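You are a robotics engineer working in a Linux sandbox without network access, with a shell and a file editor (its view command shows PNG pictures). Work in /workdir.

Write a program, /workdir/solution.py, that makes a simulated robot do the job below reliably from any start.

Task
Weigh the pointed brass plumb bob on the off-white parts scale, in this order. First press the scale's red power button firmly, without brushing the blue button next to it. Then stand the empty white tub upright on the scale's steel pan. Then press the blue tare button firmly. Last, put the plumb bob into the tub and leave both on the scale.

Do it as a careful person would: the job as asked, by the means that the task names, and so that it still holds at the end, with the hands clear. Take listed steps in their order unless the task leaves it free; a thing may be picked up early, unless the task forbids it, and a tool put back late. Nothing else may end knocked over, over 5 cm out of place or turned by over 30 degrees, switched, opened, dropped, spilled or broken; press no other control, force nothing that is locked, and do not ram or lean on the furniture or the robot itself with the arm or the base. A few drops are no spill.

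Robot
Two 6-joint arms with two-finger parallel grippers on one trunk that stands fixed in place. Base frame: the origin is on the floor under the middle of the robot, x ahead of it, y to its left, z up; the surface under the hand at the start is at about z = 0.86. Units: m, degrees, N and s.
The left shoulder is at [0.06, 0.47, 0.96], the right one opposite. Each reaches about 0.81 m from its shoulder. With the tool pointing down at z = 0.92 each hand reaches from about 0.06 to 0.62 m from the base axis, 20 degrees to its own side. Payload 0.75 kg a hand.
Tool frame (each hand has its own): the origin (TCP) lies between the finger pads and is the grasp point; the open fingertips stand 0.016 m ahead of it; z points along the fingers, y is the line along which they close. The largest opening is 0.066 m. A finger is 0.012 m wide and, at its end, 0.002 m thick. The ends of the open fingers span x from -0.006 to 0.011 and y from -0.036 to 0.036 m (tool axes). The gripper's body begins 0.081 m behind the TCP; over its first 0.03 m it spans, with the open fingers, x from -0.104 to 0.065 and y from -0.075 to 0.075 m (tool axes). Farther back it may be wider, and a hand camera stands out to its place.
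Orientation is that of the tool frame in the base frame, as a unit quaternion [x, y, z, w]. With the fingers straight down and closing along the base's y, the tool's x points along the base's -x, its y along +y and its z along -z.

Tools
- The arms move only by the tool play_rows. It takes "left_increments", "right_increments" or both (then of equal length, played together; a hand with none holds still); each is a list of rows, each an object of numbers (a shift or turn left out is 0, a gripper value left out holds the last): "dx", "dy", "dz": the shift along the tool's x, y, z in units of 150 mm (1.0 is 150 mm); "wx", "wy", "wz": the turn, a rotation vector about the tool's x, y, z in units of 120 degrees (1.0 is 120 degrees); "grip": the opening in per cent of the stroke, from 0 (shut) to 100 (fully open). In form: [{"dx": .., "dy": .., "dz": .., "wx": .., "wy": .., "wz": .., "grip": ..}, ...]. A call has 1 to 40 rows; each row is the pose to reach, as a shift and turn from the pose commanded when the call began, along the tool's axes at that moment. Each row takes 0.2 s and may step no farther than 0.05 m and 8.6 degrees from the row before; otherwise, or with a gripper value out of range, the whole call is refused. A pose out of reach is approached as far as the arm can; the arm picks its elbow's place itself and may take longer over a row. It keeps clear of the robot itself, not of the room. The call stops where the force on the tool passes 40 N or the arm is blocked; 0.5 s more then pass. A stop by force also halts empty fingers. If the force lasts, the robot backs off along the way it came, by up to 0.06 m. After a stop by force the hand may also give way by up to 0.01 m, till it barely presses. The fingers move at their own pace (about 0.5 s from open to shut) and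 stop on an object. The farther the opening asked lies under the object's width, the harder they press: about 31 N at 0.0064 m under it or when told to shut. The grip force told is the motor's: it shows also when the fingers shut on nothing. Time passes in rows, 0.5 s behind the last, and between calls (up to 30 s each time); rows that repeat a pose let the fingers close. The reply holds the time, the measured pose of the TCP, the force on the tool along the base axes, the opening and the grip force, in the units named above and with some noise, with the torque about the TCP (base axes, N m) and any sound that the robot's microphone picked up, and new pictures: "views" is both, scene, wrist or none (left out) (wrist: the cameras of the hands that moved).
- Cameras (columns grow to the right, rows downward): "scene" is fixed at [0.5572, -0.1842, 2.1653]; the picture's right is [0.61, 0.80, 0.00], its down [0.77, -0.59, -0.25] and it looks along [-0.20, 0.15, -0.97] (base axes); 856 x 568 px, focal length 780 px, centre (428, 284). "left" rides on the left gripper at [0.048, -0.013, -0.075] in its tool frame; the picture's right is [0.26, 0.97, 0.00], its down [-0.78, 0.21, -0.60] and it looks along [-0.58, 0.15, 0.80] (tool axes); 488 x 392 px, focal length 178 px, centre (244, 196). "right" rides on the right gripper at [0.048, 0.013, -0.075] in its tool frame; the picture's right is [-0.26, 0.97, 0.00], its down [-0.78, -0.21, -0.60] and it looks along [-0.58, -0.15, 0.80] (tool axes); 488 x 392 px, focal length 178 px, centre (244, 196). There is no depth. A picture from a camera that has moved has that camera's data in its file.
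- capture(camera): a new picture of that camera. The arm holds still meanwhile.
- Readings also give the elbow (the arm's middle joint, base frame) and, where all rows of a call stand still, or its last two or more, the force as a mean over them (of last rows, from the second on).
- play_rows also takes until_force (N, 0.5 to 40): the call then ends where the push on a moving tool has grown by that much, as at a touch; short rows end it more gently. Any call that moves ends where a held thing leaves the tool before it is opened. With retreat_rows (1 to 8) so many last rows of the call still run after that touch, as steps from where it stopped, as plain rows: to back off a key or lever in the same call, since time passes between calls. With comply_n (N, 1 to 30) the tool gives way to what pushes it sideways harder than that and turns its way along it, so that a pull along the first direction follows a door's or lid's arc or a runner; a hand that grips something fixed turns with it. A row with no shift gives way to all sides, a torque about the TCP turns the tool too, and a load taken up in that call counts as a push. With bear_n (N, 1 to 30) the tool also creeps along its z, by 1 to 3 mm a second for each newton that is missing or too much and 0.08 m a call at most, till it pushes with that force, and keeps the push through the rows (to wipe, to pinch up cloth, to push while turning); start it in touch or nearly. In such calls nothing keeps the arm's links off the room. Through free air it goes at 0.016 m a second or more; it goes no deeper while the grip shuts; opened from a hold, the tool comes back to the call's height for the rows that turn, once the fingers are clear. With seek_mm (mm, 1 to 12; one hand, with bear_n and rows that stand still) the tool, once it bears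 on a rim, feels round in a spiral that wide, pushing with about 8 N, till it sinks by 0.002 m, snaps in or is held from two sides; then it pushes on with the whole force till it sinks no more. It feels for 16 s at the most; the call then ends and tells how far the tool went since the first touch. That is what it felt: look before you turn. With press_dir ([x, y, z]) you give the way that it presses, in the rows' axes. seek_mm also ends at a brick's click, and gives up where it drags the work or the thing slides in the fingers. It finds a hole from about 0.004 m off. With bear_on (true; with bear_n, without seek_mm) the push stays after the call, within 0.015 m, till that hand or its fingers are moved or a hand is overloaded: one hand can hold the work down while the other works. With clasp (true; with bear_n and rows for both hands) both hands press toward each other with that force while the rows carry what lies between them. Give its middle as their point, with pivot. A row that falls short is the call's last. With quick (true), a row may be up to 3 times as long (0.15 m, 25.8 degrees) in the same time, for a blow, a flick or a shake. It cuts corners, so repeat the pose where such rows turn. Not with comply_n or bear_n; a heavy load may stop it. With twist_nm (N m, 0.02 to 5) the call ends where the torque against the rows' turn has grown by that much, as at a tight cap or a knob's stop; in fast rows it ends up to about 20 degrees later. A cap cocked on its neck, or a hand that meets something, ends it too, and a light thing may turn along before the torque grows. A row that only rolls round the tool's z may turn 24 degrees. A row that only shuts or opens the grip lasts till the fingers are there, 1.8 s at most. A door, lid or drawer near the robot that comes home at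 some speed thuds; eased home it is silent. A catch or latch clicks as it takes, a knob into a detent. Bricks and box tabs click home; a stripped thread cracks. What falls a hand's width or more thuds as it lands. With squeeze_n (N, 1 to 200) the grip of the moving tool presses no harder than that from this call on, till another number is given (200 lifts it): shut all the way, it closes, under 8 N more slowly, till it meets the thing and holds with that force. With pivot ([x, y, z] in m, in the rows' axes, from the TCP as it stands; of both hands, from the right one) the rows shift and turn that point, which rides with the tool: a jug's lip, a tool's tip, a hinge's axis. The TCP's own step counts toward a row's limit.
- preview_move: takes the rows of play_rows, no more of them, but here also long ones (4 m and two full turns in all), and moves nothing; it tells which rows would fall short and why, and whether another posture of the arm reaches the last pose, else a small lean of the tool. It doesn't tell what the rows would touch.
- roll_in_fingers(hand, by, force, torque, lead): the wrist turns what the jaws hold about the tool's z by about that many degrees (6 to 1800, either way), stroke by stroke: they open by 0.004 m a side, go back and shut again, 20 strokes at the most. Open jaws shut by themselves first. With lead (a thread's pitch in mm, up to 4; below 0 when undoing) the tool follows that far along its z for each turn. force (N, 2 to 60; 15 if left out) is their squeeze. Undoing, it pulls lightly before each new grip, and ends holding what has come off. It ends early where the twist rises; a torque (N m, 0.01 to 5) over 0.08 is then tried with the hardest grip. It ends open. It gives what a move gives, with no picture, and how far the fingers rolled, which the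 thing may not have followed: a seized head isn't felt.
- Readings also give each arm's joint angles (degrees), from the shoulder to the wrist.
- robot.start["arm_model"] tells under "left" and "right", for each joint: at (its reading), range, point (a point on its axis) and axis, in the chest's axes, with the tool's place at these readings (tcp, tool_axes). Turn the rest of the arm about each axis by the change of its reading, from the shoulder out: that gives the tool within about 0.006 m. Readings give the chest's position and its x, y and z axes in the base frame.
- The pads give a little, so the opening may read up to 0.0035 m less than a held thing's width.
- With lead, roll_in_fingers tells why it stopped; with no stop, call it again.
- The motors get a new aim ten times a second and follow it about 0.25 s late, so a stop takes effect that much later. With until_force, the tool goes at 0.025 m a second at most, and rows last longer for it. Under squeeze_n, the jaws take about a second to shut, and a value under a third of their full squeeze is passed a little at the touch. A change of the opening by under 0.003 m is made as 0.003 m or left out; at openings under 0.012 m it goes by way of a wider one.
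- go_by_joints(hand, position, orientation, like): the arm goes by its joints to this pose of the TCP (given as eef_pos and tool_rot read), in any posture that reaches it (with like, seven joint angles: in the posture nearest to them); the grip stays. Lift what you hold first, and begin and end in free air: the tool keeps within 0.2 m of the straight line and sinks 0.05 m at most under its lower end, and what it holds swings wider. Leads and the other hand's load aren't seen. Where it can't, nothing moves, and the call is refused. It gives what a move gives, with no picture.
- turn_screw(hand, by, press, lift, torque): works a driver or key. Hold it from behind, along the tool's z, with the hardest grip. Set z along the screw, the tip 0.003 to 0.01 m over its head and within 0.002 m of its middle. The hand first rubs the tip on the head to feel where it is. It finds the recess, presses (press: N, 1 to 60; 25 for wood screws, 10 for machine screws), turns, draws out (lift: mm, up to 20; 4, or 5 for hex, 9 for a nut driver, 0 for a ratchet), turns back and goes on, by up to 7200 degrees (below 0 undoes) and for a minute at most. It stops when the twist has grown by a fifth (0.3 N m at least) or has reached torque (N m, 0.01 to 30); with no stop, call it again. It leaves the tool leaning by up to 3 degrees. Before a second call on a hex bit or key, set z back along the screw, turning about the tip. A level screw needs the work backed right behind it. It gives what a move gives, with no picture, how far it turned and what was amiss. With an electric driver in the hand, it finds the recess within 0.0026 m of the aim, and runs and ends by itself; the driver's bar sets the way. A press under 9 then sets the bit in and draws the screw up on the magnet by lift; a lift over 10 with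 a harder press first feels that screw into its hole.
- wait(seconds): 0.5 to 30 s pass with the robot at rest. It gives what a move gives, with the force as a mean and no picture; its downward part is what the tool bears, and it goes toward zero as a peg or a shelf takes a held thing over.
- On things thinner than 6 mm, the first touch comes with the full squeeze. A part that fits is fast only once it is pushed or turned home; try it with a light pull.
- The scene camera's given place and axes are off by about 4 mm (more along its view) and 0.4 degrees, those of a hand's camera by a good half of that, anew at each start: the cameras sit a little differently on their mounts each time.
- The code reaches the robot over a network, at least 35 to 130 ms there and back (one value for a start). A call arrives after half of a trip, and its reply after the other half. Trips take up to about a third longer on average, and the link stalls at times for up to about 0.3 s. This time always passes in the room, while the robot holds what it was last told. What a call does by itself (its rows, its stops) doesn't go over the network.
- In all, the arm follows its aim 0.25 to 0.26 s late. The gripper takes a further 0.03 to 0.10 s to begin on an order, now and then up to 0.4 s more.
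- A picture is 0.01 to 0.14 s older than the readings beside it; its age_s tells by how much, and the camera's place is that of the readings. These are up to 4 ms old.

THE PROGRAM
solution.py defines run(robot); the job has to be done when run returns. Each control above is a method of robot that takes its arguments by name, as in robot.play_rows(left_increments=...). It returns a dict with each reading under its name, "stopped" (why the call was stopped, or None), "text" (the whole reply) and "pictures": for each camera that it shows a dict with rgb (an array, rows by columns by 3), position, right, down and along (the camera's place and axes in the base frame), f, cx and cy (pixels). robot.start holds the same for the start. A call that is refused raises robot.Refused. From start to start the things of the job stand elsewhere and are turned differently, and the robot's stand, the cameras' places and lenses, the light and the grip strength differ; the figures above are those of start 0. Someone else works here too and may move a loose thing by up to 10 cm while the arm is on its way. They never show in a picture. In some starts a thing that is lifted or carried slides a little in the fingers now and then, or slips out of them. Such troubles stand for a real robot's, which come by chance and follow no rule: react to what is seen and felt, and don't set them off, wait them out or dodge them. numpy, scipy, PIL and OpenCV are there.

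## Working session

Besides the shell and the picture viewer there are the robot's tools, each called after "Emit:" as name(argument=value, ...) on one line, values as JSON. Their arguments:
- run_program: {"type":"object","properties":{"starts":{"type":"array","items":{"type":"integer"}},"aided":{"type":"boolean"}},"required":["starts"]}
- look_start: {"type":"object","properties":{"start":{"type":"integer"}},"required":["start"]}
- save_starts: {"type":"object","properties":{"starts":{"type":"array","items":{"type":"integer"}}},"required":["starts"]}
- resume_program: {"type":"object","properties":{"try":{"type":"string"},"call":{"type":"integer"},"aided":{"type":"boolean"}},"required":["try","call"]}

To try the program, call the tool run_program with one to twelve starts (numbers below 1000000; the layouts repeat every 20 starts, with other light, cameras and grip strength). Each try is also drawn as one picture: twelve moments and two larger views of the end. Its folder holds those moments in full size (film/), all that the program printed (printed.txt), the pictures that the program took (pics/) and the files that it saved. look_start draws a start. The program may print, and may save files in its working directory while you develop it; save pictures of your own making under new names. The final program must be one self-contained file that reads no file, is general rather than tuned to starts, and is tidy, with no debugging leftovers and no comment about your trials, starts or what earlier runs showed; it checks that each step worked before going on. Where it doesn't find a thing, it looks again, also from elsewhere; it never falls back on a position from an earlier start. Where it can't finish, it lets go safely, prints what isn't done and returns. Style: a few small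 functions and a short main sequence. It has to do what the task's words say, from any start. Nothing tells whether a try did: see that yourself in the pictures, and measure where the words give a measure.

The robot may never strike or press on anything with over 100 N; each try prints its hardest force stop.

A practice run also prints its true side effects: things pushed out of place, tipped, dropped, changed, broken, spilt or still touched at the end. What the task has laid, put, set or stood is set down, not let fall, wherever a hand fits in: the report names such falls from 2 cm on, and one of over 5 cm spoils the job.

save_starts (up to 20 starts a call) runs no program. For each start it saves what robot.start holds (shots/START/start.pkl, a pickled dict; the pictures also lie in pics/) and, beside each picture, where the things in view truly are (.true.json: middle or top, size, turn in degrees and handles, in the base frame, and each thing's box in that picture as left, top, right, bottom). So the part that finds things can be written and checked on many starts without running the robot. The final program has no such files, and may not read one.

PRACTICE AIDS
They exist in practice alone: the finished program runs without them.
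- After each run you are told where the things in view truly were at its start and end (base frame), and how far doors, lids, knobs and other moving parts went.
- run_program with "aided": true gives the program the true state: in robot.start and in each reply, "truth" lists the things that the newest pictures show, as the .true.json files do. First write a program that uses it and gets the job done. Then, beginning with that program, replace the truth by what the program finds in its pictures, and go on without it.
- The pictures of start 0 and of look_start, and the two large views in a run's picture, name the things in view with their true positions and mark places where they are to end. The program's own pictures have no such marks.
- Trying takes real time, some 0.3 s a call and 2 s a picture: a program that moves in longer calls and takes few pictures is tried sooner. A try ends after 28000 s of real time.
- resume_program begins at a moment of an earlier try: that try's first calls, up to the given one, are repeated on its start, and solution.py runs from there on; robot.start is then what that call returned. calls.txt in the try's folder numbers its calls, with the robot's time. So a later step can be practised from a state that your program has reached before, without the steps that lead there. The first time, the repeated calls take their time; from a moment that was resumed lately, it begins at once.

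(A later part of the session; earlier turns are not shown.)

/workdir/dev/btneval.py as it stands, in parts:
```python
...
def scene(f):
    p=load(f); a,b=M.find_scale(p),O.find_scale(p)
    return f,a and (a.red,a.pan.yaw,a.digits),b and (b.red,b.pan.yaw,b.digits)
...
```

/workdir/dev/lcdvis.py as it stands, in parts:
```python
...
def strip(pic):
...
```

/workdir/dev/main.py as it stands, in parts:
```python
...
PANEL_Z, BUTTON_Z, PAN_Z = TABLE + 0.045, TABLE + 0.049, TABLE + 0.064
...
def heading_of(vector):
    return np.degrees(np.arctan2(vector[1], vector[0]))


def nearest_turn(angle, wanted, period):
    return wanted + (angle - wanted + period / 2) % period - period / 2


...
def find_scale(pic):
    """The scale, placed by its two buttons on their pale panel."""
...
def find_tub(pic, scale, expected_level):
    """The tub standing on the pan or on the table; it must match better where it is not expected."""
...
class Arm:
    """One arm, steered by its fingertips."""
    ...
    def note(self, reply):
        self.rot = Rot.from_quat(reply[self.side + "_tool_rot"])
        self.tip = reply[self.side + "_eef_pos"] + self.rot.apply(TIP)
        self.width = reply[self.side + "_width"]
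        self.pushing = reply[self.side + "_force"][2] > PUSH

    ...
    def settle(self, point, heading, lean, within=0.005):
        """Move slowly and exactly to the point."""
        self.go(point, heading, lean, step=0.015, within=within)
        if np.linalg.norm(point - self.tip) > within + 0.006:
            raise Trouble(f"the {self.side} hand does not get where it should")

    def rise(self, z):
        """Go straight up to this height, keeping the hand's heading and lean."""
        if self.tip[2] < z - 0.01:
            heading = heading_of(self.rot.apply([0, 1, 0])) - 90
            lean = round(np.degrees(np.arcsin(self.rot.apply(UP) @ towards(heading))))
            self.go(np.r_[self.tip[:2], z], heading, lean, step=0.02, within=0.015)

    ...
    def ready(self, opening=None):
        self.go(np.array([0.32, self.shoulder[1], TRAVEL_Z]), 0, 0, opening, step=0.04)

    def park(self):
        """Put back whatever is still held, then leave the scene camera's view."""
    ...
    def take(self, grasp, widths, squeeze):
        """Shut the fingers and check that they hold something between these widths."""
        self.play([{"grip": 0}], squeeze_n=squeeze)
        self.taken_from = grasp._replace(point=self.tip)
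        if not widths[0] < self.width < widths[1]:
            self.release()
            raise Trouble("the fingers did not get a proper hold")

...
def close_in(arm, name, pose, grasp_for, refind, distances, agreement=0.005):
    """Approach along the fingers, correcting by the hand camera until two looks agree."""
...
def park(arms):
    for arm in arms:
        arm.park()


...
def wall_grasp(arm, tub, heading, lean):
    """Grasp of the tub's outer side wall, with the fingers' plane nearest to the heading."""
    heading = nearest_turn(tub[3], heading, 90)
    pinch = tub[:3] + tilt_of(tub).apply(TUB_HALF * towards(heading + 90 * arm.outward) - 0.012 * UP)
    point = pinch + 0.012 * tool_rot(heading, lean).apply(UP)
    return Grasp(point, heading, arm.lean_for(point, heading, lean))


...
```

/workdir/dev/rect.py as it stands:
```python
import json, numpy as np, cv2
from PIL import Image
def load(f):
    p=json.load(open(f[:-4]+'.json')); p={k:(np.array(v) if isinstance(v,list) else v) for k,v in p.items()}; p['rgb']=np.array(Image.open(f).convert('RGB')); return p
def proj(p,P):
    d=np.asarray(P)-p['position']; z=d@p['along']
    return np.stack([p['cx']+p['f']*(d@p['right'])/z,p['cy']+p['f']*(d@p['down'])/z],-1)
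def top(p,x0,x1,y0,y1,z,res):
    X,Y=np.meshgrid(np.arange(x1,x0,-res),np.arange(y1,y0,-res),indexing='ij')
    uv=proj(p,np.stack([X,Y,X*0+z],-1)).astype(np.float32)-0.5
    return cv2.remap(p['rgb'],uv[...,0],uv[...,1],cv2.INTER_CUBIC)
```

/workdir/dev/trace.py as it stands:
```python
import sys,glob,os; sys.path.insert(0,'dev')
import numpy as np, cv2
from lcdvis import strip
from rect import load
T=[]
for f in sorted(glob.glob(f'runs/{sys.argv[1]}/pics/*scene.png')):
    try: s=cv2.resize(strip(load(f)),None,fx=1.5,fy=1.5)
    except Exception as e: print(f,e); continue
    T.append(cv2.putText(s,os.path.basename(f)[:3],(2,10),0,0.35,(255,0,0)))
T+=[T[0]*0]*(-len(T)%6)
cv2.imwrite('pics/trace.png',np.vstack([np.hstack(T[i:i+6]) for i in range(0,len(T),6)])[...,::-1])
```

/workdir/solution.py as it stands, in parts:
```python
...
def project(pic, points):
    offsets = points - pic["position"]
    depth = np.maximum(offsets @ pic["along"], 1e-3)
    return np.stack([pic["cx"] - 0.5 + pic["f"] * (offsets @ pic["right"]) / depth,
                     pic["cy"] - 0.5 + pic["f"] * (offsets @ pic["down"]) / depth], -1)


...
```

View /workdir/runs/035_start500/film.png

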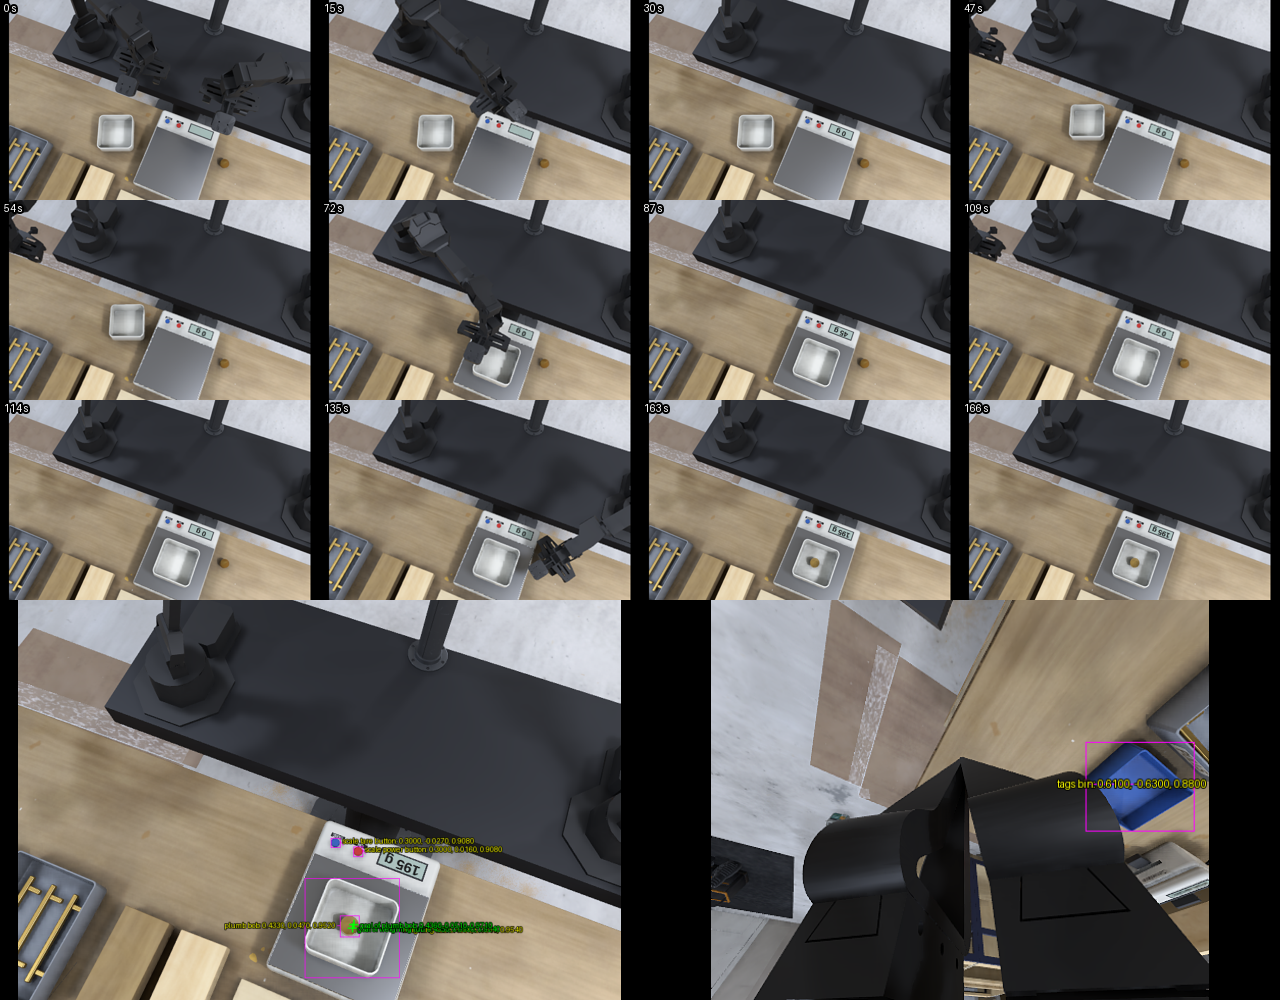

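View /workdir/pics/trace.png

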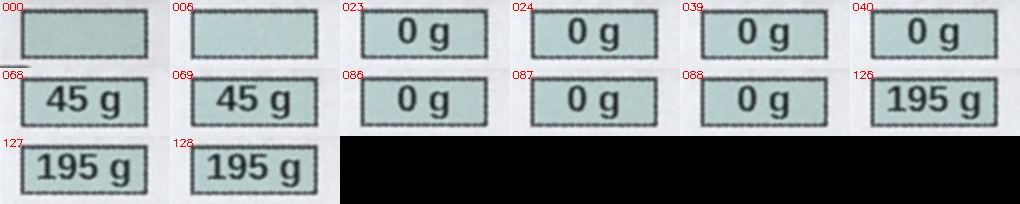

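```bash
cd /workdir && python3 - <<'EOF'
import sys,glob; sys.path.insert(0,'dev'); sys.path.insert(0,'.')
import numpy as np, cv2
from rect import load
import solution as S
T=[]
for n in ('086','126','128'):
    p=load(f'runs/035_start500/pics/{n}_scene.png')
    u,v=S.project(p,np.array([0.42,0.05,0.93])).astype(int)
    im=np.pad(p['rgb'],((120,120),(120,120),(0,0)))[v+10:v+230,u+20:u+220]
    T.append(cv2.resize(im,None,fx=2,fy=2,interpolation=cv2.INTER_CUBIC))
cv2.imwrite('pics/end500.png',np.hstack(T)[...,::-1])
EOF
rm -rf __pycache__; ls -d runs/*_start{0,20,40,100,200,220,260,320,340,360,400,1040} 2>/dev/null | tr '\n' ' '
```

```text
runs/002_start0 runs/003_start0 runs/006_start0 runs/010_start40 runs/014_start200 runs/016_start200 runs/018_start220 runs/022_start260 runs/023_start320 runs/025_start340 runs/025_start360 runs/026_start400 runs/033_start100 runs/033_start1040 
```

View /workdir/pics/end500.png

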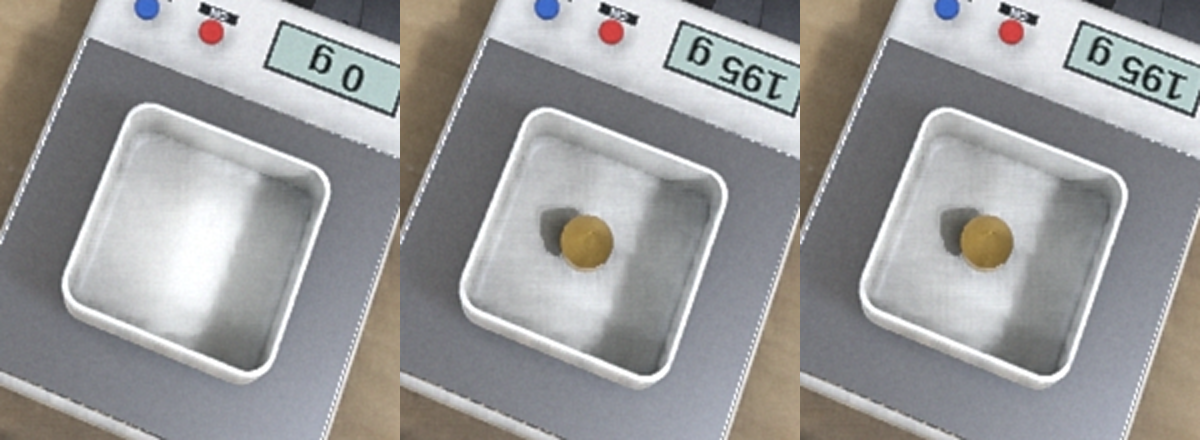

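```bash
cd /workdir && cat > dev/ends_all.py <<'EOF'
import sys,glob; sys.path.insert(0,'dev')
import numpy as np, cv2
from lcdvis import strip
from rect import load
T=[]
for d in sorted(glob.glob('runs/0[123]*_start*')):
    f=sorted(glob.glob(d+'/pics/*scene.png'))
    if not f: continue
    try: s=strip(load(f[-1]))
    except Exception as e: continue
    s=np.vstack([np.full((12,s.shape[1],3),255,np.uint8),s])
    T.append(cv2.putText(np.ascontiguousarray(s),d[5:].replace('start',''),(2,10),0,0.35,(255,0,0)))
T+=[T[0]*0]*(-len(T)%11)
cv2.imwrite('pics/all_ends.png',np.vstack([np.hstack(T[i:i+11]) for i in range(0,len(T),11)])[...,::-1])
print(len(T))
EOF
python3 dev/ends_all.py
```

```text
154
```

View /workdir/pics/all_ends.png

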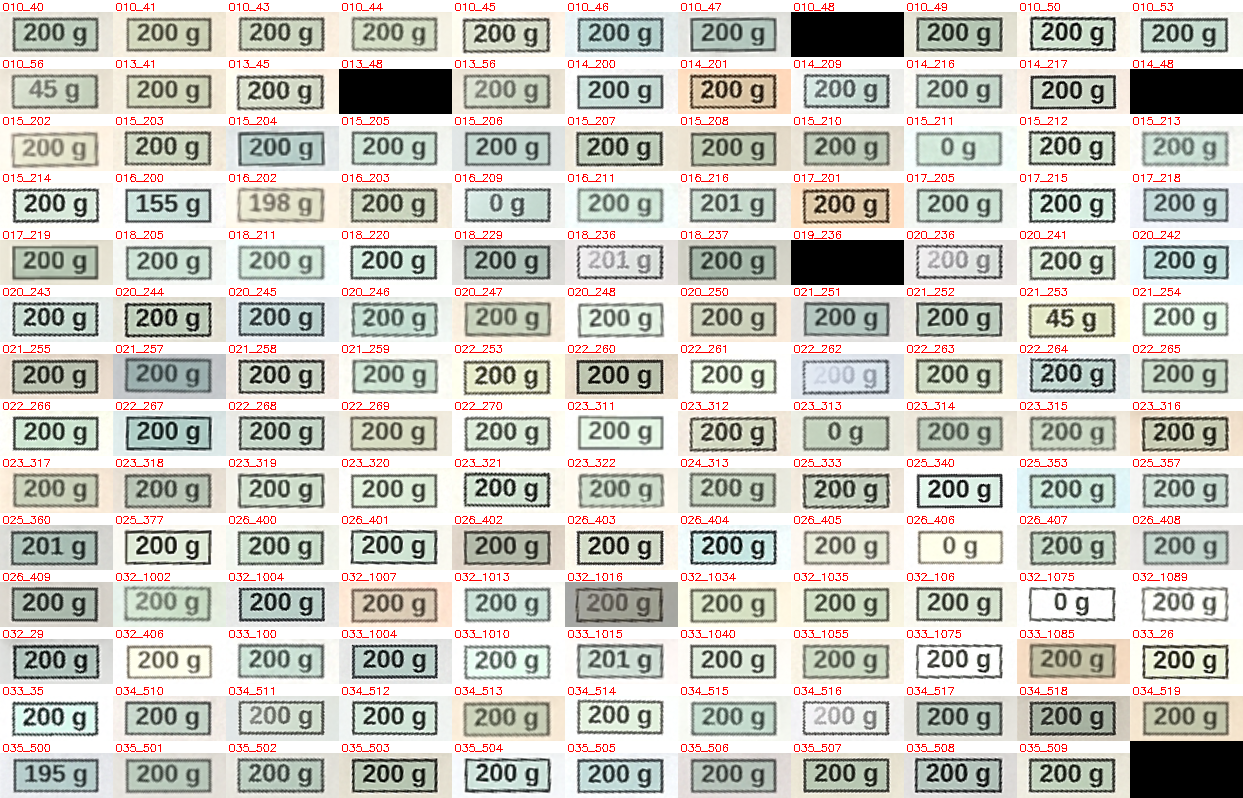

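```bash
cd /workdir && cat > dev/probe.py <<'EOF'


def run(robot):
    def scene():
        return robot.capture(camera="scene")["pictures"]["scene"]
    for s in (3, 10, 20):
        robot.wait(seconds=s)
        pic = scene()
    scale = find_scale(pic)
    tub = find_tub(pic, scale, PAN_Z)
    arm = PROBE_ARM(robot, "right")
    heading = nearest_turn(tub[3], heading_of(tub[:3] - arm.shoulder) + 10 * arm.outward, 90)
    def grasp_for(pose):
        return wall_grasp(arm, pose, heading, 15)
    arm.ready(0.042)
    grasp = grasp_for(close_in(arm, "tub", tub, grasp_for, refind_tub, [0.14, 0.08, 0.045]))
    arm.settle(*grasp)
    arm.take(grasp, (0.001, 0.008), 200)
    arm.rise(arm.tip[2] + 0.06)
    robot.wait(seconds=2)
    scene()
    arm.park()
    robot.wait(seconds=2)
    scene()


def PROBE_ARM(robot, side):
    arm = Arm.__new__(Arm)
    arm.robot, arm.side = robot, side
    arm.shoulder = np.array([0.06, -0.47, 0.96])
    arm.outward, arm.parked, arm.taken_from, arm.knocks = -1, False, None, 0
    arm.note(robot.wait(seconds=0.5))
    return arm
EOF
cat dev/main.py dev/probe.py > solution.py; python3 -c "import ast;ast.parse(open('solution.py').read())"
```

```text
(no output)
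```

Emit:
resume_program(try="035_start500", call=106)

```text
start 500: the program ran to its end; ended at 244 s after 32 calls; force stops 0; side effects: none; picture: runs/036_start500/film.png
truly, at the start (base frame, m): scale power button middle [0.3, 0.015, 0.908], slid to -0.0 (shut 0.0, open 0.003); weighing tub middle [0.404, -0.182, 0.89], turned -68.0 degrees; scale top [0.435, 0.05, 0.924], turned -90.0 degrees; scale tare button middle [0.3, -0.028, 0.908], slid to -0.0 (shut 0.0, open 0.003); plumb bob middle [0.359, 0.209, 0.885], turned -180.0 degrees; scale pan middle [0.435, 0.05, 0.921], slid to -0.0 (shut -0.002, open 0.01); parts scale middle [0.4, 0.05, 0.882], turned -90.0 degrees; pine offcut middle [0.62, -0.17, 0.879], turned -88.0 degrees
truly, at the end (base frame, m): scale power button middle [0.3, 0.016, 0.908], slid to -0.0 (shut 0.0, open 0.003); weighing tub middle [0.437, 0.057, 0.953], turned -89.0 degrees; scale top [0.435, 0.05, 0.924], turned -90.0 degrees; scale tare button middle [0.3, -0.027, 0.908], slid to -0.0 (shut 0.0, open 0.003); plumb bob middle [0.434, 0.051, 0.952], turned 130.0 degrees; tags bin middle [0.61, -0.63, 0.88], turned 0.0 degrees; hanging cleat middle [0.6, 0.81, 0.88], turned -90.0 degrees
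truly, parts that move: scale power button slides from 0 (shut) to 3 (open) mm: -0 at the start, -0 to 3 on the way, -0 at the end; scale tare button slides from 0 (shut) to 3 (open) mm: -0 at the start, -0 to 3 on the way, -0 at the end; scale pan slides from -2 (shut) to 10 (open) mm: -0 at the start, -0 to 1.8 on the way, 0.4 at the end
```

```bash
cd /workdir && cp dev/main.py solution.py && md5sum solution.py && ls runs/036_start500/pics/*scene.png | xargs -n1 basename | tr '\n' ' ' && python3 dev/trace.py 036_start500
```

```text
0976ec8ac8bbc9a302a0e2def603554b  solution.py
130_scene.png 132_scene.png 135_scene.png 138_scene.png 153_scene.png 166_scene.png 
```

View /workdir/pics/trace.png

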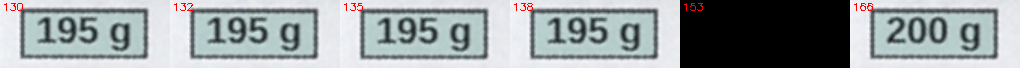

